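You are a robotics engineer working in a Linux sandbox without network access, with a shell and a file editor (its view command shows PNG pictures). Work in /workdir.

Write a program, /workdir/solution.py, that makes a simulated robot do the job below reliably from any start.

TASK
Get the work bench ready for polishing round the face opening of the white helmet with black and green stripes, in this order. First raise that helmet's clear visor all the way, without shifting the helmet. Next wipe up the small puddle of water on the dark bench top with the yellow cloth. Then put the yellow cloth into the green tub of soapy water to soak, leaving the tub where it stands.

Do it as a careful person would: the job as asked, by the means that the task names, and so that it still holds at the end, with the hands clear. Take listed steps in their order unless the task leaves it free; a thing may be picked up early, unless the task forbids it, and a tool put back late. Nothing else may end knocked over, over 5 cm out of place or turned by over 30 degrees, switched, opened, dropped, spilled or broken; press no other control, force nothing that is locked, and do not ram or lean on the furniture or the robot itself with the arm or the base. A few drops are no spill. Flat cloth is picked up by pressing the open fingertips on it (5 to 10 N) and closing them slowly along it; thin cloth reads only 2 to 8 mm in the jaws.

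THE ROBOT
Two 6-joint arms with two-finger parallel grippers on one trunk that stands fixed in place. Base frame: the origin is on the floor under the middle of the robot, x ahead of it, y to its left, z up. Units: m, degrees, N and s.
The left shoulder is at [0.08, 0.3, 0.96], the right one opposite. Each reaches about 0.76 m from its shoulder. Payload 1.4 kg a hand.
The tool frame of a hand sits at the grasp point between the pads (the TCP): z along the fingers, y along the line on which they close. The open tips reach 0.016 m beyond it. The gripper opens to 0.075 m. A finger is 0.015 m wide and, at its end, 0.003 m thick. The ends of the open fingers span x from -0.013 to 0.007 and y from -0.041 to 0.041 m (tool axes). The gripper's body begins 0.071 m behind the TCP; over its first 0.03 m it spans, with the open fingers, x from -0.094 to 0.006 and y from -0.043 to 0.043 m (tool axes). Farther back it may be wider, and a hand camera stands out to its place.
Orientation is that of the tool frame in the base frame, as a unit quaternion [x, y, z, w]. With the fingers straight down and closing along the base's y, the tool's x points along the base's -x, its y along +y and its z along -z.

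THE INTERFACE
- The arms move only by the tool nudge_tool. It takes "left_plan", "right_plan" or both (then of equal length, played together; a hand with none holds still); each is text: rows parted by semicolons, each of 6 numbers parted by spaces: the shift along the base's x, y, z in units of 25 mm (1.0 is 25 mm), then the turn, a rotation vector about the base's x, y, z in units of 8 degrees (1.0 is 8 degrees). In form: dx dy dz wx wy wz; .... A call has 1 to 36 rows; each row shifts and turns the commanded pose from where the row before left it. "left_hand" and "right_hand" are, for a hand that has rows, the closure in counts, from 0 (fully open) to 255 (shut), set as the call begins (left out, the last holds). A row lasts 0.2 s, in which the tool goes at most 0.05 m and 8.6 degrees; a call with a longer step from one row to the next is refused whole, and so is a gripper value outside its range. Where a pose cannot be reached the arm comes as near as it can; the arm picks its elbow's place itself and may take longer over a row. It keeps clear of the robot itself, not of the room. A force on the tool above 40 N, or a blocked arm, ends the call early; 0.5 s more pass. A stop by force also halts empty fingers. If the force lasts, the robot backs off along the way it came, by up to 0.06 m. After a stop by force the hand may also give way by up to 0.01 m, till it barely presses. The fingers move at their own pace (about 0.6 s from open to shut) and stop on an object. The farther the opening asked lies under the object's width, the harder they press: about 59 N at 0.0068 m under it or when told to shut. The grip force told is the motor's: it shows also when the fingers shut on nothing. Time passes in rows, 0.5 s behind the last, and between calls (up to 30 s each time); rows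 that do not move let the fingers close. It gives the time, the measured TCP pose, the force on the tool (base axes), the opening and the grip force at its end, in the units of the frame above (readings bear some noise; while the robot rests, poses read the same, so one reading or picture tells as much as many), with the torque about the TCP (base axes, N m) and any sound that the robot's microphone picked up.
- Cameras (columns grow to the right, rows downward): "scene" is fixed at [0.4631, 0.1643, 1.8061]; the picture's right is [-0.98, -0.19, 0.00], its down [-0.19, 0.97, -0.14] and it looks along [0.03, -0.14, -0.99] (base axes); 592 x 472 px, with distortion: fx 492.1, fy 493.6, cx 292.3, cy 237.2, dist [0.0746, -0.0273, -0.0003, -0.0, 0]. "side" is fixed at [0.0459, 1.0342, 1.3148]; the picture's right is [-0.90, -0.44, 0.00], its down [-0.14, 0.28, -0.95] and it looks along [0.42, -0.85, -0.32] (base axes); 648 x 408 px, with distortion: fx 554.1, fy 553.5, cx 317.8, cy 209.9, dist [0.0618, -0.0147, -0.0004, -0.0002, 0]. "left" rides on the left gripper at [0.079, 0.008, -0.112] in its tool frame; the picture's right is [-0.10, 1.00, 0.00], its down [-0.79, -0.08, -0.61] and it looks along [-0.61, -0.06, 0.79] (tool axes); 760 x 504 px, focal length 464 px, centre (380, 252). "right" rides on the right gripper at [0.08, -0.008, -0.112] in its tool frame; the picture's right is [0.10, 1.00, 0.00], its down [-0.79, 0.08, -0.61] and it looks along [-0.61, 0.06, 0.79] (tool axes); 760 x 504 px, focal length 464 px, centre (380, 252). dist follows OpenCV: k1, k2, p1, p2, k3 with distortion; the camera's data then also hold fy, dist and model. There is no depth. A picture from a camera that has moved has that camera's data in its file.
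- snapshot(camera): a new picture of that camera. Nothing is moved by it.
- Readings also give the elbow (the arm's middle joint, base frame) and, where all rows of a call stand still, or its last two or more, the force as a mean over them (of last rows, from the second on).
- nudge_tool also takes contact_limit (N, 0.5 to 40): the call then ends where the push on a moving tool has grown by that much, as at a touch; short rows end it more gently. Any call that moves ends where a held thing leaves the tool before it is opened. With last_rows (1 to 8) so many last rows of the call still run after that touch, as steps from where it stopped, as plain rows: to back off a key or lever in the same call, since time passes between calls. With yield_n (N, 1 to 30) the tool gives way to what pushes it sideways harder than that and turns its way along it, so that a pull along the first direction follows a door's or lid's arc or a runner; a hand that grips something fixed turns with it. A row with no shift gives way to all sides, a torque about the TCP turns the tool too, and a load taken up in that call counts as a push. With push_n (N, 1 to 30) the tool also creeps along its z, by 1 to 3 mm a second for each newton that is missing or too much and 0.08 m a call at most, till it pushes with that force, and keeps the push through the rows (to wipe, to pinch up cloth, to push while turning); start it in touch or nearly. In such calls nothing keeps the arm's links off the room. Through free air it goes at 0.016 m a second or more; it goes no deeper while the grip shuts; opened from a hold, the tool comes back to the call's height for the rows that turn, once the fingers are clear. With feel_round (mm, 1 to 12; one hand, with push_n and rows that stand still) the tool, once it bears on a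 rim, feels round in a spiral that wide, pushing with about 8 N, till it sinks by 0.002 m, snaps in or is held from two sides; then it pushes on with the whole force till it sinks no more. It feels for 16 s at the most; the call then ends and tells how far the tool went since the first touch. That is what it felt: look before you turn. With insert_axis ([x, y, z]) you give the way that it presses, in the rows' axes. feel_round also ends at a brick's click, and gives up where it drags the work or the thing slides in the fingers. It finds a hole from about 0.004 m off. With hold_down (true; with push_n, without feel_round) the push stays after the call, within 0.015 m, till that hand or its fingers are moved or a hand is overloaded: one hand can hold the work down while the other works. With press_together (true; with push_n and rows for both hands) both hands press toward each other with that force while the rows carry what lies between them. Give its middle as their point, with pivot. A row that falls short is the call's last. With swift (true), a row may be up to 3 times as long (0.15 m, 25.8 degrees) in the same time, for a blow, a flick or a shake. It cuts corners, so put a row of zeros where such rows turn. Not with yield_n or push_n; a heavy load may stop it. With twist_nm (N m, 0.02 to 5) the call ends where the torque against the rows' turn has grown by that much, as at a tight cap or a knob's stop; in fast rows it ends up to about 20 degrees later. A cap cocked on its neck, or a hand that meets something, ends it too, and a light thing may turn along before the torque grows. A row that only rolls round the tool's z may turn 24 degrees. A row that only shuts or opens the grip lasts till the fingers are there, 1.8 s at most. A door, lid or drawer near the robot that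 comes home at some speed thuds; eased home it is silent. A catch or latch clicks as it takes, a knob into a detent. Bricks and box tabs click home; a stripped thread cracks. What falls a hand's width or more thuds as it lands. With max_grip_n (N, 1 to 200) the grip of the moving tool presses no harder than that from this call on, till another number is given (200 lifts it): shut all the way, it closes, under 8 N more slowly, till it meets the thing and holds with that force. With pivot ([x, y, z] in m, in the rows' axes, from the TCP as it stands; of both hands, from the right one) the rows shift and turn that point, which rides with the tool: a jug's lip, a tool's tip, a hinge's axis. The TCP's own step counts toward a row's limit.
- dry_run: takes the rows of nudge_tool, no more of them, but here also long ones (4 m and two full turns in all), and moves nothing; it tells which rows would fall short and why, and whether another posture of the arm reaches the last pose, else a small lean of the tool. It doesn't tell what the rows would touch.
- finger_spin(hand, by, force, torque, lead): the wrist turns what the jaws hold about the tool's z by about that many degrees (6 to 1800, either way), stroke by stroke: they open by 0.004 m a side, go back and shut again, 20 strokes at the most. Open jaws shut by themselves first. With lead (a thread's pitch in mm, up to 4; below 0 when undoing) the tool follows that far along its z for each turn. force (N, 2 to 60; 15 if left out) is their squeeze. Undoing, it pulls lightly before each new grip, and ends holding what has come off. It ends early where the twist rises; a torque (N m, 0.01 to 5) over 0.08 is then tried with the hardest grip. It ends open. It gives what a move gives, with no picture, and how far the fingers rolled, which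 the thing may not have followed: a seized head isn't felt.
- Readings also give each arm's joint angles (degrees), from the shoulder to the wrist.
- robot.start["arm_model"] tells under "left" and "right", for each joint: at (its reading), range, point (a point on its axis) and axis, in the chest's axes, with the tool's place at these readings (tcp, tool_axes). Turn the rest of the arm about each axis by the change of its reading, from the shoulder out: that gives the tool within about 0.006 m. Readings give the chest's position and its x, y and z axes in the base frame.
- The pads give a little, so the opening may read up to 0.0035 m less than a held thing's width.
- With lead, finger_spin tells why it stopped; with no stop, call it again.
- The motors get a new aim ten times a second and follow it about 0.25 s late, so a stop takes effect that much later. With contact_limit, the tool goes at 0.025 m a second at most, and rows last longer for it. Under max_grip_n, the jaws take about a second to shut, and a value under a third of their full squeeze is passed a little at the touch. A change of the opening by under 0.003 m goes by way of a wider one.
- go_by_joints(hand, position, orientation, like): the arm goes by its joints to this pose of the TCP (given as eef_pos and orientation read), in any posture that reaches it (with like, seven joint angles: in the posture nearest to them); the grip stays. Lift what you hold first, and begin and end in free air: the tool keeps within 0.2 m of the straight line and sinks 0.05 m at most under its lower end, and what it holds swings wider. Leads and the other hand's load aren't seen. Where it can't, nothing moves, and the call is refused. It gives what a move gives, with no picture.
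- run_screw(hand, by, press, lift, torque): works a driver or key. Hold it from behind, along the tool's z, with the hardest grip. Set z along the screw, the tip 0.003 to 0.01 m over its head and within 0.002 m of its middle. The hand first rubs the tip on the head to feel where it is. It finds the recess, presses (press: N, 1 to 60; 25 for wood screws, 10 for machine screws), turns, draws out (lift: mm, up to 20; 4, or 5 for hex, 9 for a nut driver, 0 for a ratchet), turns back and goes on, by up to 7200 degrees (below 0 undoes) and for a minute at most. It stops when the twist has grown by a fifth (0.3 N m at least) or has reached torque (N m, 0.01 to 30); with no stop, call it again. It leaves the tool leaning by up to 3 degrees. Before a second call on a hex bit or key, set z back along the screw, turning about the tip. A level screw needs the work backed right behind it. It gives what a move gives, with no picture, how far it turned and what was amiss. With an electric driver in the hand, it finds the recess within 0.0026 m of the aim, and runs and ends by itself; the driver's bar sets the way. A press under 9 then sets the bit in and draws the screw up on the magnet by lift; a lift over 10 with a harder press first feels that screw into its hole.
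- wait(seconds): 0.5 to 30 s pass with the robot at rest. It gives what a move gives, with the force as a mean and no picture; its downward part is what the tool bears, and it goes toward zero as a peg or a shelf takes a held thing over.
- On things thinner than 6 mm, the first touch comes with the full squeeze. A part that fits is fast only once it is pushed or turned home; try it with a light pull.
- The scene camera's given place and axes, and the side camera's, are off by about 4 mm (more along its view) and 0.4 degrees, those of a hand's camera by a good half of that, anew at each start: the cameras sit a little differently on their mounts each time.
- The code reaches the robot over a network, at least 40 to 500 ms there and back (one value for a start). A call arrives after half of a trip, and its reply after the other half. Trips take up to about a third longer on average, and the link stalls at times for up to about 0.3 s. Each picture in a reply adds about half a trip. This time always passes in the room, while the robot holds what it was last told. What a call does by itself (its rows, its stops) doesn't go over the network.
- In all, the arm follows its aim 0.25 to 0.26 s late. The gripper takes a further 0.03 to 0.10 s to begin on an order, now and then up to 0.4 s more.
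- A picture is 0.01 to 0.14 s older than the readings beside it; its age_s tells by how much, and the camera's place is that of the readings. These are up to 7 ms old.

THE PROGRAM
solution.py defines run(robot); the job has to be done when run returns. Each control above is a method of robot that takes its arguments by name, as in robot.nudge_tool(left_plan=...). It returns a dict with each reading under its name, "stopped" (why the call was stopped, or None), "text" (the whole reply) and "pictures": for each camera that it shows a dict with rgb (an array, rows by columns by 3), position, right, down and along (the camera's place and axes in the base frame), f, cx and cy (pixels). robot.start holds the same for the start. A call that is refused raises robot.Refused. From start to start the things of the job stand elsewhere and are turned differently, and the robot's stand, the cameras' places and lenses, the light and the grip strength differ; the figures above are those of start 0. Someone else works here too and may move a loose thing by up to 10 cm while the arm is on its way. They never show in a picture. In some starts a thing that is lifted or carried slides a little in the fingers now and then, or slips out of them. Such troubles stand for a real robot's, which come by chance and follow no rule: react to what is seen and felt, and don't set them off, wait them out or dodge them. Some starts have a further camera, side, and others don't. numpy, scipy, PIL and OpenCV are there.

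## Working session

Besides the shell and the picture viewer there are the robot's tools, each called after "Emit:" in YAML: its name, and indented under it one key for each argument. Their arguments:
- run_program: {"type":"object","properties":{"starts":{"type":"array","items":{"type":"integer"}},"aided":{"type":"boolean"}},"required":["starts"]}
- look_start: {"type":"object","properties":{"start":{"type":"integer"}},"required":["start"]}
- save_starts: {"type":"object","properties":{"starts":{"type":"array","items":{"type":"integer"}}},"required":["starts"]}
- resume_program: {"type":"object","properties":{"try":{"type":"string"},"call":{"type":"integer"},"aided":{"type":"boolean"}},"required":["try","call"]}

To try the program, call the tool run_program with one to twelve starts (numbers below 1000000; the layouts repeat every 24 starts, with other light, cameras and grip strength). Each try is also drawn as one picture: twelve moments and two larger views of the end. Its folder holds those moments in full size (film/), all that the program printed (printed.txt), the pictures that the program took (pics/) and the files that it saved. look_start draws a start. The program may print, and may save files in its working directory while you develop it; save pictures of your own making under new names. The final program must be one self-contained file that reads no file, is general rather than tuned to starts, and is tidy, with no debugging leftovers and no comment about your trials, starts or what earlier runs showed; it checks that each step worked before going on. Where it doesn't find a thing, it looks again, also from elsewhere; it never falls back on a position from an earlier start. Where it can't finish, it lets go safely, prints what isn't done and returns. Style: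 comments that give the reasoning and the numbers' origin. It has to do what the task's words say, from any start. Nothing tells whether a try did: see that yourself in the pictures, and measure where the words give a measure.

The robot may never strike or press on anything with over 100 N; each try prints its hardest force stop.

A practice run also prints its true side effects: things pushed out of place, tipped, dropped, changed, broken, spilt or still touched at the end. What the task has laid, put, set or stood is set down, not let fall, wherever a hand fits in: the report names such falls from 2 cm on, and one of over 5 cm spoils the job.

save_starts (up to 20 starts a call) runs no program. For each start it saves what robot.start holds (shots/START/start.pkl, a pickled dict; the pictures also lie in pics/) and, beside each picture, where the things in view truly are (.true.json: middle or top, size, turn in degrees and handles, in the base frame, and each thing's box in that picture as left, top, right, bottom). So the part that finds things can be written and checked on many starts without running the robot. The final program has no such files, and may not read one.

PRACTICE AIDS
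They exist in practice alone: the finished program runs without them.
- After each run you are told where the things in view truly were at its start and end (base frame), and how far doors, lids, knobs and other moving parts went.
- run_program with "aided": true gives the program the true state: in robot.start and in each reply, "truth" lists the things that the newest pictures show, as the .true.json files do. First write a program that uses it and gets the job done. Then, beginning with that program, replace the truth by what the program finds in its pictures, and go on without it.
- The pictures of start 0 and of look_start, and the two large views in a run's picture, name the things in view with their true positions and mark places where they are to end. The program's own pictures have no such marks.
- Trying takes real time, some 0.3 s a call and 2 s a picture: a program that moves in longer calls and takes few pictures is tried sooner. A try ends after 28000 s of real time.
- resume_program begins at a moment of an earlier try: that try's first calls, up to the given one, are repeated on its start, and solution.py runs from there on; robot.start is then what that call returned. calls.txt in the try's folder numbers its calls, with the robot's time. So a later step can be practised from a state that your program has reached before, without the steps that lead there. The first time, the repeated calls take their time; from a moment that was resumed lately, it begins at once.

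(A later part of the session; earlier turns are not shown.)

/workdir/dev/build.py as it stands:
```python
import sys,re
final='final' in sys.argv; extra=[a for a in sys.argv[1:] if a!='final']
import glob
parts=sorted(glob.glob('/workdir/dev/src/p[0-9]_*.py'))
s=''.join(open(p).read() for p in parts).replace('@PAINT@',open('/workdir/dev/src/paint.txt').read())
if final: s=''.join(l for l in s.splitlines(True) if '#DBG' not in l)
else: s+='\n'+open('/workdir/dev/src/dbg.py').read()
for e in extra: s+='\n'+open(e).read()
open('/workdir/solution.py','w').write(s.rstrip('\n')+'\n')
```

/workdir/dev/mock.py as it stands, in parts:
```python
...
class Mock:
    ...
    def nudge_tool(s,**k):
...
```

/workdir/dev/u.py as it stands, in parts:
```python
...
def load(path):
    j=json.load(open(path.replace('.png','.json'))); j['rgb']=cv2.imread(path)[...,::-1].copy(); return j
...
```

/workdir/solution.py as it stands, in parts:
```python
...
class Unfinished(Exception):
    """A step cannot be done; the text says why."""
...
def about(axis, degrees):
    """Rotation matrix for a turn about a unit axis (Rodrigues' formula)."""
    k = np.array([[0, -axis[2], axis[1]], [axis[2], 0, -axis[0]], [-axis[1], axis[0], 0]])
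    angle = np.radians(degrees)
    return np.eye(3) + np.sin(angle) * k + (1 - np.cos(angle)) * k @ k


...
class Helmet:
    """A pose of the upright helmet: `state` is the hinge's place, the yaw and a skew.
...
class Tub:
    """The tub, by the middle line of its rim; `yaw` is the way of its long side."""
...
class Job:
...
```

```bash
cd /workdir/dev; cat src/p5_cloth.py; cat src/dbg.py; cat xr.py; cat x2.py; cat x3.py
```

```text
    # ------------------------------------------------------------------ the cloth

    def downward(self, place):
        """Orientations with the fingers down, each with its roll and a cost. A lean keeps the hand
        off the tub or the beam, or lets the arm reach further."""
        heading = self.arm.chain.heading(place)
        leans = [(0, 0), *itertools.product((12, 24), range(0, 360, 45))]
        for roll, (lean, toward) in itertools.product(range(-105, 106, 15), leans):
            rot = about(about(Z, heading + toward) @ X, lean) @ tool(heading, 0, roll)
            yield rot, roll, 0.0005 * lean + 0.00002 * length(turn_between(self.arm.rot, rot))

    def plan_pinch(self):
        """Poses over and just above the cloth's middle. Closing along its longest way, both open
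        fingertips land on it, and it hangs shortest afterward."""
        middle, options, overs = self.cloth.mean(0), [], {}
        for rot, roll, cost in self.downward(middle):
            if roll not in overs:
                # The camera looks aslant; from 0.02 m behind the middle it sees all of the cloth.
                pos = at_height(middle + 0.02 * rot[:, 0], BENCH + 0.115)
                overs[roll] = pos, self.upright(pos, roll)
            width = np.std((self.cloth - middle) @ rot[:, 0])
            uneven = 0.08 * abs(rot[2, 1])  # one tip stands so much higher than the other
            options.append((cost + width + 2 * uneven, [overs[roll], (at_height(middle, ON_BENCH + 0.022), rot),
                                                        (at_height(middle, ON_BENCH), rot)]))
        plan = self.roomiest(options, 0.075)
        if plan is None:
            raise Unfinished("the cloth is out of reach")
        return plan[:2]

    def level_fingertips(self):
        """A skew of 6 degrees leaves one open fingertip 8 mm in the air, and the other one then only
        drags the cloth. A push on one tip shows as 0.3 N m about the tool's x, three times the
        wrist's friction, so the hand rocks over till that torque changes sides."""
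        arm = self.arm

        def side():
            return np.sign(arm.rot[:, 0] @ arm.reading["left_wrist_torque"])

        def rock(degrees):
            arm.follow([(arm.aim[0], arm.aim[1] @ about(X, degrees))], rest=2, push_n=7)
            trace("rock", degrees, np.degrees(arm.rot[2, 1]), arm.rot[:, 0] @ arm.reading["left_wrist_torque"])  #DBG

        first = side()
        for _ in range(7):
            rock(1.5 * first)
            if side() != first:
                return rock(-0.75 * first)
        rock(-7 * first)  # no change of sides was felt: the likeliest skew is a middling one

    def pick_cloth(self):
        arm = self.arm
        for _ in range(8):
            over, low = self.plan_pinch()
            self.travel(*over, grip=OPEN)
            expected = self.cloth.mean(0)
            self.cloth = find_cloth(self.picture(), expected)
            trace("cloth", expected, self.cloth is not None and self.cloth.mean(0))  #DBG
            if self.cloth is None:
                self.cloth = self.search(find_cloth, "the yellow cloth")
                continue
            if length(self.cloth.mean(0) - expected) > 0.03:
                continue
            over, low = self.plan_pinch()
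            arm.move([low], step=0.02)
            # A last look: the cloth may have been moved while the hand came down.
            seen = find_cloth(self.picture(), low[0])
            trace("cloth low", arm.pos, seen is not None and seen.mean(0))  #DBG
            if seen is not None and length((seen.mean(0) - arm.pos)[:2]) < 0.03 and self.press(7):
                self.level_fingertips()
                arm.follow([], rest=8, push_n=7, grip=SHUT, max_grip_n=45)
            self.rise()
            trace("pinched", arm.gap)  #DBG
            if EMPTY < arm.gap < 0.03:
                arm.holding = True
                return
        raise Unfinished("the cloth does not stay in the fingers")

    # ------------------------------------------------------------------ the puddle

    def look_for_water(self, place):
        """Water within 0.06 m of a place, down to single drops, as the hand's camera sees it from
        0.11 m beside it, where neither the fingers nor a hanging cloth hide it."""
        options = []
        for roll, side in itertools.product(range(-105, 106, 15), (-1, 1)):
            flat = tool(self.arm.chain.heading(place), 0, roll)
            pos = at_height(place + flat @ [0.04, 0.11 * side, 0], BENCH + 0.115)
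            rot = flat if self.arm.chain.solve(pos, flat) is not None else self.upright(pos, roll)
            sight = np.linspace(pos + rot @ CAMERA, place, 20)
            cramped = max(0.04 - self.room(sight), 0) + max(0.02 - self.room(pos + HANGING), 0)
            options.append((cramped + 0.1 * length(rot[:, 0] - flat[:, 0]) + 0.1 * length(rot[:, 1] - flat[:, 1])
                            + 0.00005 * length(turn_between(self.arm.rot, rot)), [(pos, rot)]))
        plan = self.roomiest(options)
        if plan is None:
            raise Unfinished("the hand cannot get a view of the puddle")
        self.travel(*plan[0], grip=None if self.arm.holding else SHUT)
        found = find_water(self.picture(), place, 0.06, (0.003, 0.005, 0.008, 0.013, 0.02, 0.028), glints=True)
        trace("water", place, *(found or ()))  #DBG
        return found

    def find_puddle(self, picture):
        """A puddle in the left arm's reach that the hand's camera bears out from close by."""
        found = find_water(picture, at_height(self.arm.chain.points[0] + 0.25 * X, BENCH), 0.45, (0.018, 0.028))
        if found is None or found[1] < 0.018:  # from afar, lettering and highlights pass for smaller ones
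            return None
        seen = self.look_for_water(found[0])
        # The two cameras err by about 0.01 m each, and independently.
        return seen and ((found[0] + seen[0]) / 2, max(found[1], seen[1]))

    def strokes(self, middle, reach, rot):
        """Shifts from `middle` for strokes to and fro over a disc, along and then across, less than
        a fingertip's width apart. Each ends early where the hand would meet something."""
        ends, joints = [], self.arm.chain.solve(middle, rot)
        for way, (i, side), end in itertools.product((0, 90), enumerate(np.linspace(-0.9, 0.9, 9)), (-1, 1)):
            # Dragged over the bench, the fingertips trail their aim by 0.018 m.
            full = about(Z, way) @ [end * (-1) ** i * (reach * np.sqrt(1 - side ** 2) + 0.018), reach * side, 0]
            for part in np.linspace(1, 0, 11):
                solved = self.arm.chain.solve(middle + part * full, rot, joints)
                if solved is not None and self.clearance(solved) > 0.005:
                    break
            ends.append(part * full)
        trace("strokes", min(length(e) for e in ends), max(length(e) for e in ends))  #DBG
        return ends

    def rub(self, place, radius):
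        """Lay the cloth on a patch of water and rub, under light pressure, to 0.01 m beyond its edge."""
        middle, reach = at_height(place, ON_BENCH), radius + 0.01
        bounds = [at_height(place, BENCH + 0.1), *(middle + reach * about(Z, way) @ X for way in range(0, 360, 60))]
        plan = self.roomiest([(cost, [(point, rot) for point in bounds]) for rot, _, cost in self.downward(place)])
        if plan is None:
            raise Unfinished("there is no room to wipe the puddle")
        rot = plan[0][1]
        strokes = self.strokes(middle, reach, rot)
        self.travel(*plan[0])
        # The push creeps along the fingers, by 0.045 m with the arm's give, so leaning ones start back.
        self.arm.move([(middle + 0.022 * Z - 0.045 * at_height(rot[:, 2], 0), rot)], step=0.015)
        if self.press(3):
            centre = self.arm.aim
            self.arm.follow([(centre[0] + shift, rot) for shift in strokes] + [centre], step=0.022, push_n=3)
        self.rise()

    def wipe(self):
        """The first rub leaves a film that shows only where it mirrors a lamp, so a second one
        always follows. After that, whatever still shows is rubbed again."""
        self.tub = find_tub(self.picture("scene"), self.tub) or self.tub  # it may have been moved
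        patch = self.water
        self.rub(*patch)
        for _ in range(5):
            self.rub(patch[0], max(patch[1], 0.015))  # a drop's place is known no better than that
            patch = self.look_for_water(self.water[0])
            if patch is None:
                return
        if patch[1] > 0.005:  # a speck that outlasts all this is a mark in the bench top
            raise Unfinished("some water stays on the bench")

    # ------------------------------------------------------------------ the tub

    def look_into_tub(self, like):
        """From over the tub, with the camera to the side: leaning outward, it would look past it."""
        options = []
        for roll in (-100, -70, 70, 100):
            flat = tool(self.arm.chain.heading(self.tub.middle), 0, roll)
            pos = at_height(self.tub.middle + 0.04 * flat[:, 0], Tub.RIM + 0.12)
            rot = self.upright(pos, roll)
            options.append((0.00005 * length(turn_between(like, rot)) - 0.0002 * abs(roll), [(pos, rot)]))
        plan = self.roomiest(options)
        if plan is None:
            raise Unfinished("the tub is out of reach")
        self.travel(*plan[0])
        return self.picture()

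    def plan_dip(self):
        """Poses from over the tub down to where the fingertips are just over the water, which stands
        0.08 m under the rim. The hanging cloth then lies in the water, and has no way to fall."""
        heading, options = self.arm.chain.heading(self.tub.middle), []
        for roll in range(-105, 106, 15):
            over = at_height(self.tub.middle, Tub.RIM + 0.12)
            high, steep = self.upright(over, roll), self.upright(self.tub.middle - 0.04 * Z, roll)
            for lean, *shift in grid([0, 8], [-0.03, -0.015, 0, 0.015, 0.03], [-0.012, 0, 0.012], [-0.042, -0.03]):
                pos = self.tub.middle + about(Z, self.tub.yaw) @ shift
                rot = about(about(Z, heading) @ -Y, lean) @ steep
                half_way = Rotation.from_rotvec(turn_between(rot, high) / 3, degrees=True).as_matrix() @ rot
                cost = (0.1 * abs(shift[0]) + 0.3 * abs(shift[1]) + 0.6 * shift[2] + 0.0002 * lean
                        + 0.00002 * length(turn_between(self.arm.rot, high)))
                options.append((cost, [(over, high), (pos + 0.05 * Z, half_way), (pos, rot)]))
        plan = self.roomiest(options, 0.028)
        if plan is None:
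            raise Unfinished("the hand does not fit into the tub")
        return plan

    def soak(self):
        arm = self.arm
        for _ in range(5):
            way = self.plan_dip()
            seen = find_tub(self.look_into_tub(way[0][1]), self.tub)
            if seen is not None and length(seen.middle - self.tub.middle) < 0.035:
                break
            self.tub = seen or self.search(find_tub, "the green tub")
        else:
            raise Unfinished("the tub is not where it was seen")
        shift = (seen.middle - self.tub.middle) / 2  # both cameras are about equally good
        way, self.tub = [(pos + shift, rot) for pos, rot in way], Tub(self.tub.middle + shift, self.tub.yaw)
        self.travel(*way[0])
        arm.move(way[1:], step=0.02)
        self.picture(); self.picture("scene")  #DBG
        arm.holding = False
        arm.follow([], rest=6, grip=160)  # 0.028 m: wide enough, and clear of the walls
        arm.move(way[1::-1], step=0.02)

    def park(self):
        """Raise the hand and turn it aside, where it touches nothing and hides little."""
        for heading in (25, 0, 50):
            pos = self.arm.chain.points[0] * [1, 1, 0] + about(Z, heading) @ [0.27, 0, 1.0]
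            if self.travel(pos, tool(heading, 25, 0), must=False):
                return

    def stray_cloth(self):
        """The cloth, if some of it shows outside the tub's opening; else None."""
        pictures = [self.look_into_tub(self.arm.rot)]
        self.park()
        pictures += [self.picture(camera) for camera in self.fixed_cameras]
        for picture in pictures:
            cloth, tub = find_cloth(picture), find_tub(picture, self.tub) or self.tub
            if cloth is not None:
                outside = tub.outside(picture.onto(picture.project(cloth), Tub.RIM)) > 0.005
                trace("stray", outside.sum(), len(cloth))  #DBG
                if outside.sum() > 30:
                    return cloth
        return None

    # ------------------------------------------------------------------ all of it

    def work(self):
        self.get_ready()
        self.survey()
        self.raise_visor()
        self.to_do.pop(0)
        for _ in range(5):
            self.pick_cloth()
            try:
                if len(self.to_do) == 2:
                    self.wipe()
                    self.to_do.pop(0)
                self.soak()
            except Slipped:
                print("The cloth slipped out of the fingers.")
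                self.rise(max(self.arm.pos[2] + 0.04, Tub.RIM + 0.08))
            self.cloth = self.stray_cloth() if len(self.to_do) == 1 else self.search(find_cloth, "the yellow cloth")
            if self.cloth is None:
                self.to_do.pop(0)
                return
        raise Unfinished("the cloth keeps slipping")

    def let_go(self):
        """Lay the cloth back where it was taken from, and take the hand out of the way."""
        arm = self.arm
        if arm.holding:
            arm.holding = False
            over, low = self.plan_pinch()
            self.travel(*over)
            arm.move([low], step=0.02)
            arm.follow([], rest=4, grip=OPEN)
            self.rise()
        self.park()


def run(robot):
    job = Job(robot)
    try:
        job.work()
    except (Unfinished, robot.Refused) as reason:
        print(f"Stopped: {reason}.")
        try:
            job.let_go()
        except (Unfinished, robot.Refused) as second:
            print(f"The hand stays where it is: {second}.")
    print("Not done: " + ", ".join(job.to_do) if job.to_do else "All done.")
import pickle as _pk  #DBG
np.set_printoptions(suppress=True, linewidth=160)  #DBG
def trace(tag, *a, **k):  #DBG
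    if tag == "move":  #DBG
        s, o = a; print("   ", s.side[0], "t", s.reading["clock"], s.pos.round(3), "err", ((s.pos - s.aim[0]) * 1000).round(), turn_between(s.aim[1], s.rot).round(1), "gap", s.gap, s.reading["stopped"] or "", {k: v for k, v in o.items()} or "", [l[:150] for l in s.reading["text"].split("\n") if not l.startswith(("left", "right", "chest", "clock"))] or "", file=open("moves.txt", "a"))  #DBG
    else:  #DBG
        t = " ".join([tag] + [str(np.round(x, 4)) if isinstance(x, (float, np.ndarray, np.floating)) else str(x) for x in a]); print(t, file=open("moves.txt", "a")); print(t, file=open("log.txt", "a"))  #DBG
def resumed(robot, s):
    import pickle
    S = pickle.load(open(f'/workdir/shots/{s}/start.pkl', 'rb'))
    st = dict(robot.start); print('keys', 'arm_model' in st)
    r = robot.wait(seconds=0.5)
    class R:
        start = {**S, **{k: v for k, v in r.items() if k not in ('pictures', 'arm_model')}}
        def __getattr__(self, n): return getattr(robot, n)
    return Job(R())
def run(robot):
    job = resumed(robot, 0); a = job.arm; a.holding = True
    job.tub = Tub([0.47, -0.095], 113); job.helmet = Helmet([0.8972, 0.1627, 0.8756, 177.6, 0, 0, 0]); job.visor = 75
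    home = a.pos, a.rot
    place = np.array([0.4278, 0.1462, 0.75])
    def scan():
        for d in ((0, 0), (0.018, 0), (-0.02, 0), (-0.04, 0), (0, 0.025), (0, 0.05), (-0.01, -0.025)):
            a.follow([(home[0] + [d[0], d[1], 0], home[1])]); job.picture(); trace("water", place)
    scan()
    job.rub(place, 0.0257); job.travel(*home); scan()
    job.rub(place, 0.0257); job.rub(place, 0.01); job.travel(*home); scan()
    robot.wait(seconds=30); robot.wait(seconds=30); scan()
_init = Job.__init__
def _noside(self, robot):
    _init(self, robot); self.fixed_cameras = ["scene"]
Job.__init__ = _noside
```

```bash
cd /workdir/dev; cat > x4.py <<'EOF'
# fault injection for testing the recovery paths (practice only)
_run = run
def run(robot):
    import zlib
    # choose the fault by where the helmet's truth lies in the list of faults
    truth = {t["name"]: t for t in robot.start["truth"]}
    key = tuple(np.round(truth["green tub"]["centre"][:2], 2))
    print("key", key)
    _run(robot)
EOF
ls /workdir/runs | tail -5; ls /workdir/runs/022*/ | head -20; python - <<'EOF'
import json,glob
for s in (0,1,2,3,5,6,15,19,21):
    f=glob.glob(f'/workdir/shots/{s}/**/*scene.true.json',recursive=True)
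    d=json.load(open(f[0]))
    d=d if isinstance(d,list) else d.get('things',d)
    print(s,[(t['name'][:14],t.get('centre')) for t in d if t['name'] in('green tub','yellow polishing cloth','white helmet')])
EOF
```

```text
022_start27
022_start34
022_start44
022_start66
022_start77777
/workdir/runs/022_start25/:
calls.txt
film
film.png
log.txt
moves.txt
pics
printed.txt
solution.py

/workdir/runs/022_start27/:
calls.txt
film
film.png
log.txt
moves.txt
pics
printed.txt
solution.py

0 [('yellow polishi', [0.513, 0.293, 0.753]), ('green tub', [0.475, -0.095, 0.814])]
1 [('yellow polishi', [0.191, 0.535, 0.753]), ('green tub', [0.305, 0.107, 0.814]), ('white helmet', [0.56, 0.716, 0.881])]
2 [('yellow polishi', [0.513, 0.243, 0.753]), ('green tub', [0.391, -0.137, 0.814])]
3 [('yellow polishi', [0.513, 0.243, 0.753]), ('green tub', [0.439, -0.077, 0.814])]
5 [('yellow polishi', [0.513, 0.243, 0.753]), ('green tub', [0.326, -0.114, 0.814])]
6 [('yellow polishi', [0.191, 0.535, 0.753]), ('green tub', [0.388, 0.083, 0.814]), ('white helmet', [0.56, 0.716, 0.881])]
15 [('yellow polishi', [0.513, 0.243, 0.753]), ('green tub', [0.378, -0.109, 0.814])]
19 [('yellow polishi', [0.513, 0.243, 0.753]), ('green tub', [0.315, -0.135, 0.814])]
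21 [('yellow polishi', [0.513, 0.193, 0.753]), ('green tub', [0.423, -0.129, 0.814])]
```

```bash
cd /workdir/dev; cat > x4.py <<'EOF'
# fault injection for testing the recovery paths (practice only)
_run = run
def drop(job):
    z = ";".join(["0 0 0 0 0 0"] * 4)
    job.robot.nudge_tool(left_plan=z, left_hand=100)
    job.robot.nudge_tool(left_plan=z, left_hand=255)
    print("INJECTED drop at", job.arm.pos)
def once(cls, name, action, nth=1, before=True):
    old, count = getattr(cls, name), [0]
    def new(self, *a, **k):
        count[0] += 1
        hit = count[0] == nth
        if hit and before: action(self)
        r = old(self, *a, **k)
        if hit and not before: action(self)
        return r
    setattr(cls, name, new)
def cut(levels):
    old, lift, levels = Job.look_at_helmet, Job.lift_visor, list(levels)
    def lift2(self, hook):
        self.lifting = True; lift(self, hook); self.lifting = False
    def new(self, *a, **k):
        r = old(self, *a, **k)
        if getattr(self, 'lifting', False) and levels and r is not None and r > levels[0]:
            levels.pop(0); self.visor = r; print("INJECTED cut at", r); return None
        return r
    Job.look_at_helmet, Job.lift_visor = new, lift2
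def fail(job):
    raise Unfinished("injected")
def run(robot):
    truth = {t["name"]: t for t in robot.start["truth"]}
    key = tuple(truth["green tub"]["centre"][:2])
    if key == (0.475, -0.095): cut([42, 66])
    if key == (0.391, -0.137): once(Job, 'rub', drop)
    if key == (0.439, -0.077): once(Job, 'rise', drop, nth=2)
    if key == (0.326, -0.114): once(Job, 'look_into_tub', drop, before=False)
    if key == (0.378, -0.109): once(Job, 'soak', fail)
    if key == (0.305, 0.107): cut([58]); once(Job, 'soak', drop)
    _run(robot)
EOF
python build.py x4.py && python -c "import ast;ast.parse(open('/workdir/solution.py').read())"
```

```text
(no output)
```

Emit:
run_program:
  starts: [0,2,3,5,15,1]
  aided: true

```text
start 0: the program ran to its end; ended at 252 s after 137 calls; force stops 0; side effects: none; picture: runs/023_start0/film.png
truly, at the start (base frame, m): white helmet visor middle [0.794, 0.165, 0.887], turned to 19.8 degrees (shut 0.0, open 75.0); yellow polishing cloth middle [0.513, 0.293, 0.753]; green tub middle [0.475, -0.095, 0.814], turned -67.0 degrees; grey helmet visor middle [0.638, 0.543, 0.86], turned to -0.0 degrees (shut 0.0, open 75.0); orange applicator sponge middle [0.662, 0.108, 0.762]; paper cup middle [0.747, 0.349, 0.781], turned -68.0 degrees; grey buffing cloth middle [0.717, -0.154, 0.759]; chin strap ring middle [0.701, 0.495, 0.755], turned -90.0 degrees; tissue scrap middle [0.774, 0.392, 0.754]; black and yellow helmet middle [0.478, -0.409, 0.483], turned 180.0 degrees; matt black helmet middle [0.67, -0.627, 0.764], turned 0.0 degrees; grey helmet middle [0.638, 0.629, 0.879], turned 0.0 degrees; black and yellow helmet visor middle [0.478, -0.315, 0.453], turned to -0.0 degrees (shut 0.0,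 open 75.0)
truly, at the end (base frame, m): white helmet visor middle [0.849, 0.162, 0.971], turned to 75.0 degrees (shut 0.0, open 75.0); yellow polishing cloth middle [0.479, -0.107, 0.782]; green tub middle [0.475, -0.095, 0.814], turned -67.0 degrees; grey helmet visor middle [0.638, 0.543, 0.86], turned to -0.0 degrees (shut 0.0, open 75.0); grey helmet middle [0.638, 0.629, 0.879], turned 0.0 degrees; grey helmet right vent slider middle [0.584, 0.731, 0.957], slid to -0.0 (shut 0.0, open 0.009)
truly, parts that move: white helmet visor turns from 0 (shut) to 75 (open) degrees: 19.8 at the start, 19.8 to 75 on the way, 75 at the end; grey helmet visor turns from 0 (shut) to 75 (open) degrees: -0 at the start, -0 to -0 on the way, -0 at the end; black and yellow helmet visor turns from 0 (shut) to 75 (open) degrees: -0 at the start, -0 to -0 on the way, -0 at the end; white helmet left vent slider slides from 0 (shut) to 9 (open) mm: -0 at the start, -0 to -0 on the way, 0 at the end; spray button slides from 0 (shut) to 5 (open) mm: -0 at the start, -0 to -0 on the way, -0 at the end; grey helmet right vent slider slides from 0 (shut) to 9 (open) mm: -0 at the start, -0 to -0 on the way, -0 at the end
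INJECTED cut at 50.30000000000088
INJECTED cut at 69.80000000000062
All done.

start 2: the program ran to its end; ended at 227 s after 120 calls; force stops 0; side effects: none; picture: runs/023_start2/film.png
truly, at the start (base frame, m): white helmet visor middle [0.794, 0.115, 0.887], turned to 19.8 degrees (shut 0.0, open 75.0); yellow polishing cloth middle [0.513, 0.243, 0.753]; green tub middle [0.391, -0.137, 0.814], turned 153.0 degrees; grey helmet visor middle [0.638, 0.493, 0.86], turned to -0.0 degrees (shut 0.0, open 75.0); grey buffing cloth middle [0.717, -0.204, 0.759]; chin strap ring middle [0.701, 0.445, 0.755], turned -90.0 degrees; paper cup middle [0.747, 0.299, 0.781], turned -68.0 degrees; orange applicator sponge middle [0.662, 0.058, 0.762]; grey helmet middle [0.638, 0.579, 0.879], turned 0.0 degrees; black and yellow helmet middle [0.478, -0.459, 0.483], turned 180.0 degrees; yellow glue pack middle [0.831, -0.192, 0.881], turned -88.0 degrees; black and yellow helmet visor middle [0.478, -0.365, 0.453], turned to -0.0 degrees (shut 0.0, open 75.0)
truly, at the end (base frame, m): white helmet visor middle [0.849, 0.112, 0.971], turned to 75.0 degrees (shut 0.0, open 75.0); yellow polishing cloth middle [0.379, -0.129, 0.774]; green tub middle [0.391, -0.137, 0.814], turned 153.0 degrees; grey helmet visor middle [0.638, 0.493, 0.86], turned to -0.0 degrees (shut 0.0, open 75.0); grey helmet middle [0.638, 0.579, 0.879], turned 0.0 degrees
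truly, parts that move: white helmet visor turns from 0 (shut) to 75 (open) degrees: 19.8 at the start, 19.8 to 75 on the way, 75 at the end; grey helmet visor turns from 0 (shut) to 75 (open) degrees: -0 at the start, -0 to -0 on the way, -0 at the end; black and yellow helmet visor turns from 0 (shut) to 75 (open) degrees: -0 at the start, -0 to -0 on the way, -0 at the end; white helmet left vent slider slides from 0 (shut) to 9 (open) mm: -0 at the start, -0 to -0 on the way, -0 at the end; spray button slides from 0 (shut) to 5 (open) mm: -0 at the start, -0 to -0 on the way, -0 at the end
INJECTED drop at [0.5071 0.2441 0.8609]
The cloth slipped out of the fingers.
All done.

start 3: the program ran to its end; ended at 182 s after 108 calls; force stops 0; side effects: none; picture: runs/023_start3/film.png
truly, at the start (base frame, m): white helmet visor middle [0.794, 0.115, 0.887], turned to 19.8 degrees (shut 0.0, open 75.0); yellow polishing cloth middle [0.513, 0.243, 0.753]; green tub middle [0.439, -0.077, 0.814], turned -173.0 degrees; grey helmet visor middle [0.638, 0.493, 0.86], turned to -0.0 degrees (shut 0.0, open 75.0); grey buffing cloth middle [0.717, -0.204, 0.759]; chin strap ring middle [0.701, 0.445, 0.755], turned -90.0 degrees; paper cup middle [0.747, 0.299, 0.781], turned -68.0 degrees; orange applicator sponge middle [0.662, 0.058, 0.762]; grey helmet middle [0.638, 0.579, 0.879], turned 0.0 degrees; grey helmet right vent slider middle [0.584, 0.681, 0.957], slid to -0.0 (shut 0.0, open 0.009); black and yellow helmet middle [0.478, -0.459, 0.483], turned 180.0 degrees; yellow glue pack middle [0.831, -0.192, 0.881], turned -88.0 degrees; black and yellow helmet visor middle [0.478, -0.365, 0.453], turned to -0.0 degrees (shut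 0.0, open 75.0)
truly, at the end (base frame, m): white helmet visor middle [0.849, 0.112, 0.971], turned to 75.0 degrees (shut 0.0, open 75.0); yellow polishing cloth middle [0.468, -0.089, 0.776]; green tub middle [0.439, -0.077, 0.814], turned -173.0 degrees; grey helmet visor middle [0.638, 0.493, 0.86], turned to -0.0 degrees (shut 0.0, open 75.0); grey helmet right vent slider middle [0.584, 0.681, 0.957], slid to -0.0 (shut 0.0, open 0.009); grey helmet middle [0.638, 0.579, 0.879], turned 0.0 degrees
truly, parts that move: white helmet visor turns from 0 (shut) to 75 (open) degrees: 19.8 at the start, 19.8 to 75 on the way, 75 at the end; grey helmet visor turns from 0 (shut) to 75 (open) degrees: -0 at the start, -0 to -0 on the way, -0 at the end; grey helmet right vent slider slides from 0 (shut) to 9 (open) mm: -0 at the start, -0 to -0 on the way, -0 at the end; black and yellow helmet visor turns from 0 (shut) to 75 (open) degrees: -0 at the start, -0 to -0 on the way, -0 at the end; spray button slides from 0 (shut) to 5 (open) mm: -0 at the start, -0 to -0 on the way, -0 at the end; white helmet left vent slider slides from 0 (shut) to 9 (open) mm: -0 at the start, -0 to -0 on the way, -0 at the end
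INJECTED drop at [0.4304 0.0859 0.7659]
All done.

start 5: the program ran to its end; ended at 171 s after 100 calls; force stops 0; side effects: none; picture: runs/023_start5/film.png
truly, at the start (base frame, m): white helmet visor middle [0.794, 0.115, 0.887], turned to 19.8 degrees (shut 0.0, open 75.0); yellow polishing cloth middle [0.513, 0.243, 0.753]; green tub middle [0.326, -0.114, 0.814], turned -134.0 degrees; grey helmet visor middle [0.638, 0.493, 0.86], turned to -0.0 degrees (shut 0.0, open 75.0); grey buffing cloth middle [0.717, -0.204, 0.759]; paper cup middle [0.747, 0.299, 0.781], turned -68.0 degrees; orange applicator sponge middle [0.662, 0.058, 0.762]; grey helmet middle [0.638, 0.579, 0.879], turned 0.0 degrees; black and yellow helmet middle [0.478, -0.459, 0.483], turned 180.0 degrees; yellow glue pack middle [0.831, -0.192, 0.881], turned -88.0 degrees; black and yellow helmet visor middle [0.478, -0.365, 0.453], turned to -0.0 degrees (shut 0.0, open 75.0)
truly, at the end (base frame, m): white helmet visor middle [0.849, 0.112, 0.971], turned to 75.0 degrees (shut 0.0, open 75.0); yellow polishing cloth middle [0.294, -0.14, 0.817]; green tub middle [0.326, -0.114, 0.814], turned -134.0 degrees; grey helmet visor middle [0.638, 0.493, 0.86], turned to -0.0 degrees (shut 0.0, open 75.0); grey helmet middle [0.638, 0.579, 0.879], turned 0.0 degrees
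truly, parts that move: white helmet visor turns from 0 (shut) to 75 (open) degrees: 19.8 at the start, 19.8 to 75 on the way, 75 at the end; grey helmet visor turns from 0 (shut) to 75 (open) degrees: -0 at the start, -0 to -0 on the way, -0 at the end; black and yellow helmet visor turns from 0 (shut) to 75 (open) degrees: -0 at the start, -0 to -0 on the way, -0 at the end; spray button slides from 0 (shut) to 5 (open) mm: -0 at the start, -0 to -0 on the way, -0 at the end; white helmet left vent slider slides from 0 (shut) to 9 (open) mm: -0 at the start, -0 to -0 on the way, 0 at the end
INJECTED drop at [ 0.2934 -0.133   1.0031]
The cloth slipped out of the fingers.
All done.

start 15: the program ran to its end; ended at 166 s after 107 calls; force stops 0; side effects: none; picture: runs/023_start15/film.png
truly, at the start (base frame, m): white helmet visor middle [0.794, 0.115, 0.887], turned to 19.8 degrees (shut 0.0, open 75.0); yellow polishing cloth middle [0.513, 0.243, 0.753]; green tub middle [0.378, -0.109, 0.814], turned 98.0 degrees; grey helmet visor middle [0.638, 0.493, 0.86], turned to -0.0 degrees (shut 0.0, open 75.0); grey buffing cloth middle [0.717, -0.204, 0.759]; paper cup middle [0.747, 0.299, 0.781], turned -68.0 degrees; chin strap ring middle [0.701, 0.445, 0.755], turned -90.0 degrees; orange applicator sponge middle [0.662, 0.058, 0.762]; grey helmet middle [0.638, 0.579, 0.879], turned 0.0 degrees; tissue scrap middle [0.774, 0.342, 0.754]; grey helmet right vent slider middle [0.584, 0.681, 0.957], slid to -0.0 (shut 0.0, open 0.009); black and yellow helmet middle [0.478, -0.459, 0.483], turned 180.0 degrees; yellow glue pack middle [0.831, -0.192, 0.881], turned -88.0 degrees; black and yellow helmet visor middle [0.478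, -0.365, 0.453], turned to -0.0 degrees (shut 0.0, open 75.0)
truly, at the end (base frame, m): white helmet visor middle [0.848, 0.112, 0.97], turned to 74.3 degrees (shut 0.0, open 75.0); yellow polishing cloth middle [0.485, 0.242, 0.759]; green tub middle [0.378, -0.109, 0.814], turned 98.0 degrees; grey helmet visor middle [0.638, 0.493, 0.86], turned to -0.0 degrees (shut 0.0, open 75.0); grey helmet right vent slider middle [0.584, 0.681, 0.957], slid to -0.0 (shut 0.0, open 0.009); grey helmet middle [0.638, 0.579, 0.879], turned 0.0 degrees
truly, parts that move: white helmet visor turns from 0 (shut) to 75 (open) degrees: 19.8 at the start, 19.8 to 74.3 on the way, 74.3 at the end; grey helmet visor turns from 0 (shut) to 75 (open) degrees: -0 at the start, -0 to -0 on the way, -0 at the end; grey helmet right vent slider slides from 0 (shut) to 9 (open) mm: -0 at the start, -0 to -0 on the way, -0 at the end; black and yellow helmet visor turns from 0 (shut) to 75 (open) degrees: -0 at the start, -0 to -0 on the way, -0 at the end; white helmet right vent slider slides from 0 (shut) to 9 (open) mm: -0 at the start, -0 to -0 on the way, -0 at the end; white helmet left vent slider slides from 0 (shut) to 9 (open) mm: -0 at the start, -0 to -0 on the way, -0 at the end; spray button slides from 0 (shut) to 5 (open) mm: -0 at the start, -0 to -0 on the way, -0 at the end
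Stopped: injected.
Not done: putting the cloth to soak

start 1: the program ran to its end; ended at 229 s after 131 calls; force stops 0; side effects: none; picture: runs/023_start1/film.png
truly, at the start (base frame, m): white helmet visor middle [0.48, 0.642, 0.887], turned to 19.8 degrees (shut 0.0, open 75.0); yellow polishing cloth middle [0.191, 0.535, 0.753]; green tub middle [0.305, 0.107, 0.814], turned 94.0 degrees; paper cup middle [0.317, 0.74, 0.781], turned -23.0 degrees; grey helmet visor middle [0.103, 0.8, 0.86], turned to -0.0 degrees (shut 0.0, open 75.0); chin strap ring middle [0.181, 0.811, 0.755], turned -45.0 degrees; tissue scrap middle [0.305, 0.789, 0.754]; orange applicator sponge middle [0.427, 0.509, 0.762]; grey helmet middle [0.042, 0.86, 0.879], turned 45.0 degrees; grey work mat middle [0.508, 0.731, 0.751]; red helmet chin strap middle [0.211, 0.962, 0.761]; white helmet right chin strap middle [0.542, 0.753, 0.768]; white helmet middle [0.56, 0.716, 0.881], turned -47.0 degrees; white helmet right vent slider middle [0.554, 0.792, 0.996], slid to -0.0 (shut 0.0, open 0.009); red helmet visor middle [0.268, 1.044, 0.935], turned to 39.6 degrees (shut 0.0, open 75.0)
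truly, at the end (base frame, m): white helmet visor middle [0.521, 0.68, 0.971], turned to 75.0 degrees (shut 0.0, open 75.0); yellow polishing cloth middle [0.299, 0.107, 0.775]; green tub middle [0.305, 0.107, 0.814], turned 94.0 degrees; orange applicator sponge middle [0.427, 0.509, 0.762]; paper cup middle [0.317, 0.74, 0.781], turned -23.0 degrees; grey buffing cloth middle [0.651, 0.363, 0.759]; yellow glue pack middle [0.724, 0.451, 0.881], turned -43.0 degrees; white helmet middle [0.56, 0.716, 0.881], turned -47.0 degrees; white helmet left vent slider middle [0.636, 0.704, 0.996], slid to -0.0 (shut 0.0, open 0.009); cork sanding block middle [0.685, 0.501, 0.772], turned -42.0 degrees; cotton swab middle [0.697, 0.496, 0.789], turned -47.0 degrees
truly, parts that move: white helmet visor turns from 0 (shut) to 75 (open) degrees: 19.8 at the start, 19.8 to 75 on the way, 75 at the end; grey helmet visor turns from 0 (shut) to 75 (open) degrees: -0 at the start, -0 to -0 on the way, -0 at the end; white helmet right vent slider slides from 0 (shut) to 9 (open) mm: -0 at the start, -0 to -0 on the way, -0 at the end; red helmet visor turns from 0 (shut) to 75 (open) degrees: 39.6 at the start, 39.6 to 39.6 on the way, 39.6 at the end; white helmet left vent slider slides from 0 (shut) to 9 (open) mm: -0 at the start, -0 to -0 on the way, -0 at the end; spray button slides from 0 (shut) to 5 (open) mm: -0 at the start, -0 to -0 on the way, -0 at the end
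INJECTED cut at 64.30000000000108
INJECTED drop at [0.3077 0.278  0.8665]
The cloth slipped out of the fingers.
All done.
```

```bash
cd /workdir/runs; tail -25 023_start5/log.txt; ls 023_start5/pics | tail -8; ls 023_start5/film; grep -n "pinched\|cloth\|rock" 023_start2/log.txt | head -60
```

```text
  water? 1.5448 [0.3927 0.0794 0.75  ] 0.0021 0.0549 0.0784 0.0255
water [0.4286 0.0985 0.75  ]
roomiest 0.0159 -0.0242 [56.1071 61.3121 44.1346 68.5162 89.868  13.7311]
roomiest 0.04 -0.016 [56.2798 34.0709 59.3078 68.6949 88.2528 94.6102]
travel [ 0.2931 -0.1371  0.998 ] 8
picture left [ 0.2934 -0.133   1.0031] [('white', 75.0), ('yello', [0.299, -0.134, 0.978]), ('green', [0.326, -0.114, 0.814])]
tub 0.812 [ 0.3275 -0.1225  0.878 ] 135
travel [ 0.325  -0.1163  0.998 ] 0
roomiest 0.04 -0.0159 [56.4503 36.0826 56.0651 69.9223 88.2786 94.6902]
travel [ 0.2955 -0.1433  0.998 ] 0
picture left [ 0.296  -0.1415  0.9921] [('white', 75.0), ('yello', [0.294, -0.14, 0.817]), ('green', [0.326, -0.114, 0.814])]
travel [0.3048 0.4141 1.    ] 0
picture scene [0.3055 0.413  0.9964] [('white', 75.0), ('yello', [0.294, -0.14, 0.817]), ('green', [0.326, -0.114, 0.814])]
picture side [0.3055 0.413  0.9964] [('white', 75.0), ('yello', [0.294, -0.14, 0.817]), ('green', [0.326, -0.114, 0.814])]
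yellow 0.0004 1.2907 [ 0.4245 -0.3719  0.758 ]
yellow 0.0028 0.7108 [ 0.3057 -0.142   0.758 ]
tub 0.7795 [ 0.3225 -0.1213  0.878 ] 138
stray 3 306
yellow 0.0044 0.7693 [ 0.2583 -0.1574  0.758 ]
yellow 0.0114 1.7844 [ 0.502  -0.3988  0.758 ]
yellow 0.0036 2.4378 [ 0.8442 -0.2353  0.758 ]
tub 0.7552 [ 0.3225 -0.1113  0.878 ] 138
stray 11 492
yellow 0.0057 1.0765 [ 0.3609 -0.4498  0.758 ]
tub 0.9022 [ 0.33   -0.1238  0.878 ] 135
110_left.json
110_left.png
119_left.json
119_left.png
122_scene.json
122_scene.png
123_side.json
123_side.png
00_0s.png
01_6s.png
02_8s.png
03_26s.png
04_44s.png
05_63s.png
06_71s.png
07_99s.png
08_120s.png
09_143s.png
10_160s.png
11_171s.png
101:cloth [0.5056 0.2426 0.758 ] [0.5109 0.2458 0.758 ]
105:cloth low [0.5127 0.244  0.7968] [0.5123 0.2447 0.758 ]
107:rock -1.5 0.3895 -0.2566
108:rock -1.5 1.5778 0.139
109:rock 0.75 1.1671 -0.297
110:pinched 0.0036
124:cloth [0.4979 0.24   0.758 ] [0.487  0.2536 0.758 ]
128:cloth low [0.4887 0.2532 0.7921] [0.4883 0.2531 0.758 ]
130:rock 1.5 -1.5957 -0.02
131:rock -0.75 -1.4745 0.0225
132:pinched 0.005
```

View /workdir/runs/023_start5/film.png

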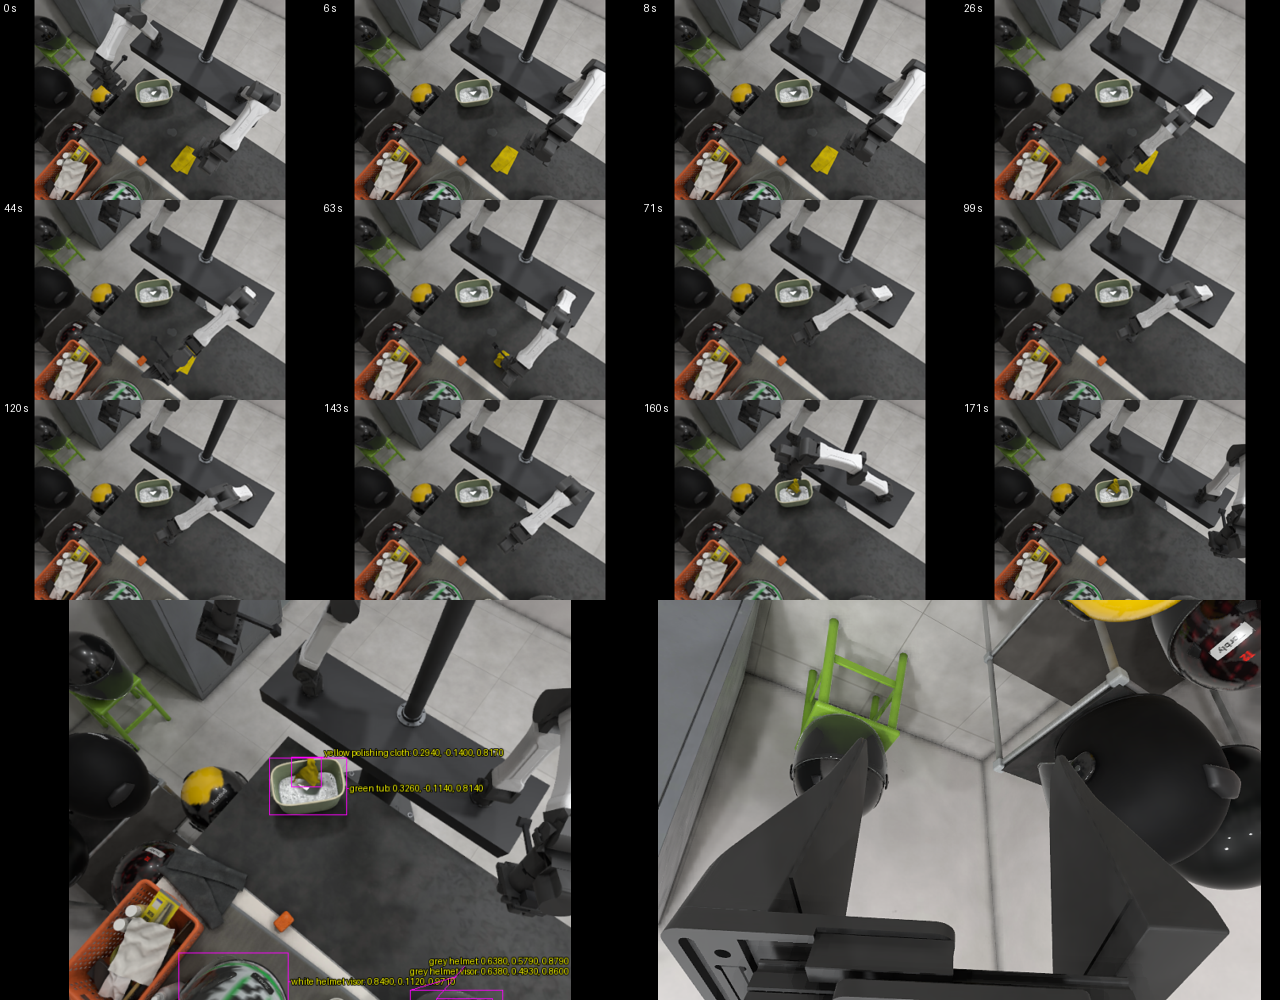

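```bash
cd /workdir/dev; cat > x5.py <<'EOF'
# stale beliefs, as if things had been moved after they were seen (practice only)
_run, _survey, _pick, _soak = run, Job.survey, Job.pick_cloth, Job.soak
def run(robot):
    truth = {t["name"]: t for t in robot.start["truth"]}
    rng = np.random.default_rng(int(1000 * abs(sum(truth["green tub"]["centre"][:2]))))
    def off():
        return about(Z, rng.uniform(0, 360)) @ X * rng.uniform(0.07, 0.1)
    def survey(self):
        _survey(self)
        d, a, c = off(), rng.uniform(-20, 20), off()
        print("INJECTED helmet", d.round(3), round(a), "cloth", c.round(3))
        self.helmet = Helmet(self.helmet.state + np.r_[d, a, 0, 0, 0])
        self.cloth = self.cloth + c
    def soak(self):
        d, a = off(), rng.uniform(-20, 20)
        print("INJECTED tub", d.round(3), round(a))
        self.tub = Tub(self.tub.middle + d, self.tub.yaw + a)
        _soak(self)
    Job.survey, Job.soak = survey, soak
    _run(robot)
EOF
python build.py x5.py && python -c "import ast;ast.parse(open('/workdir/solution.py').read())"
```

```text
(no output)
```

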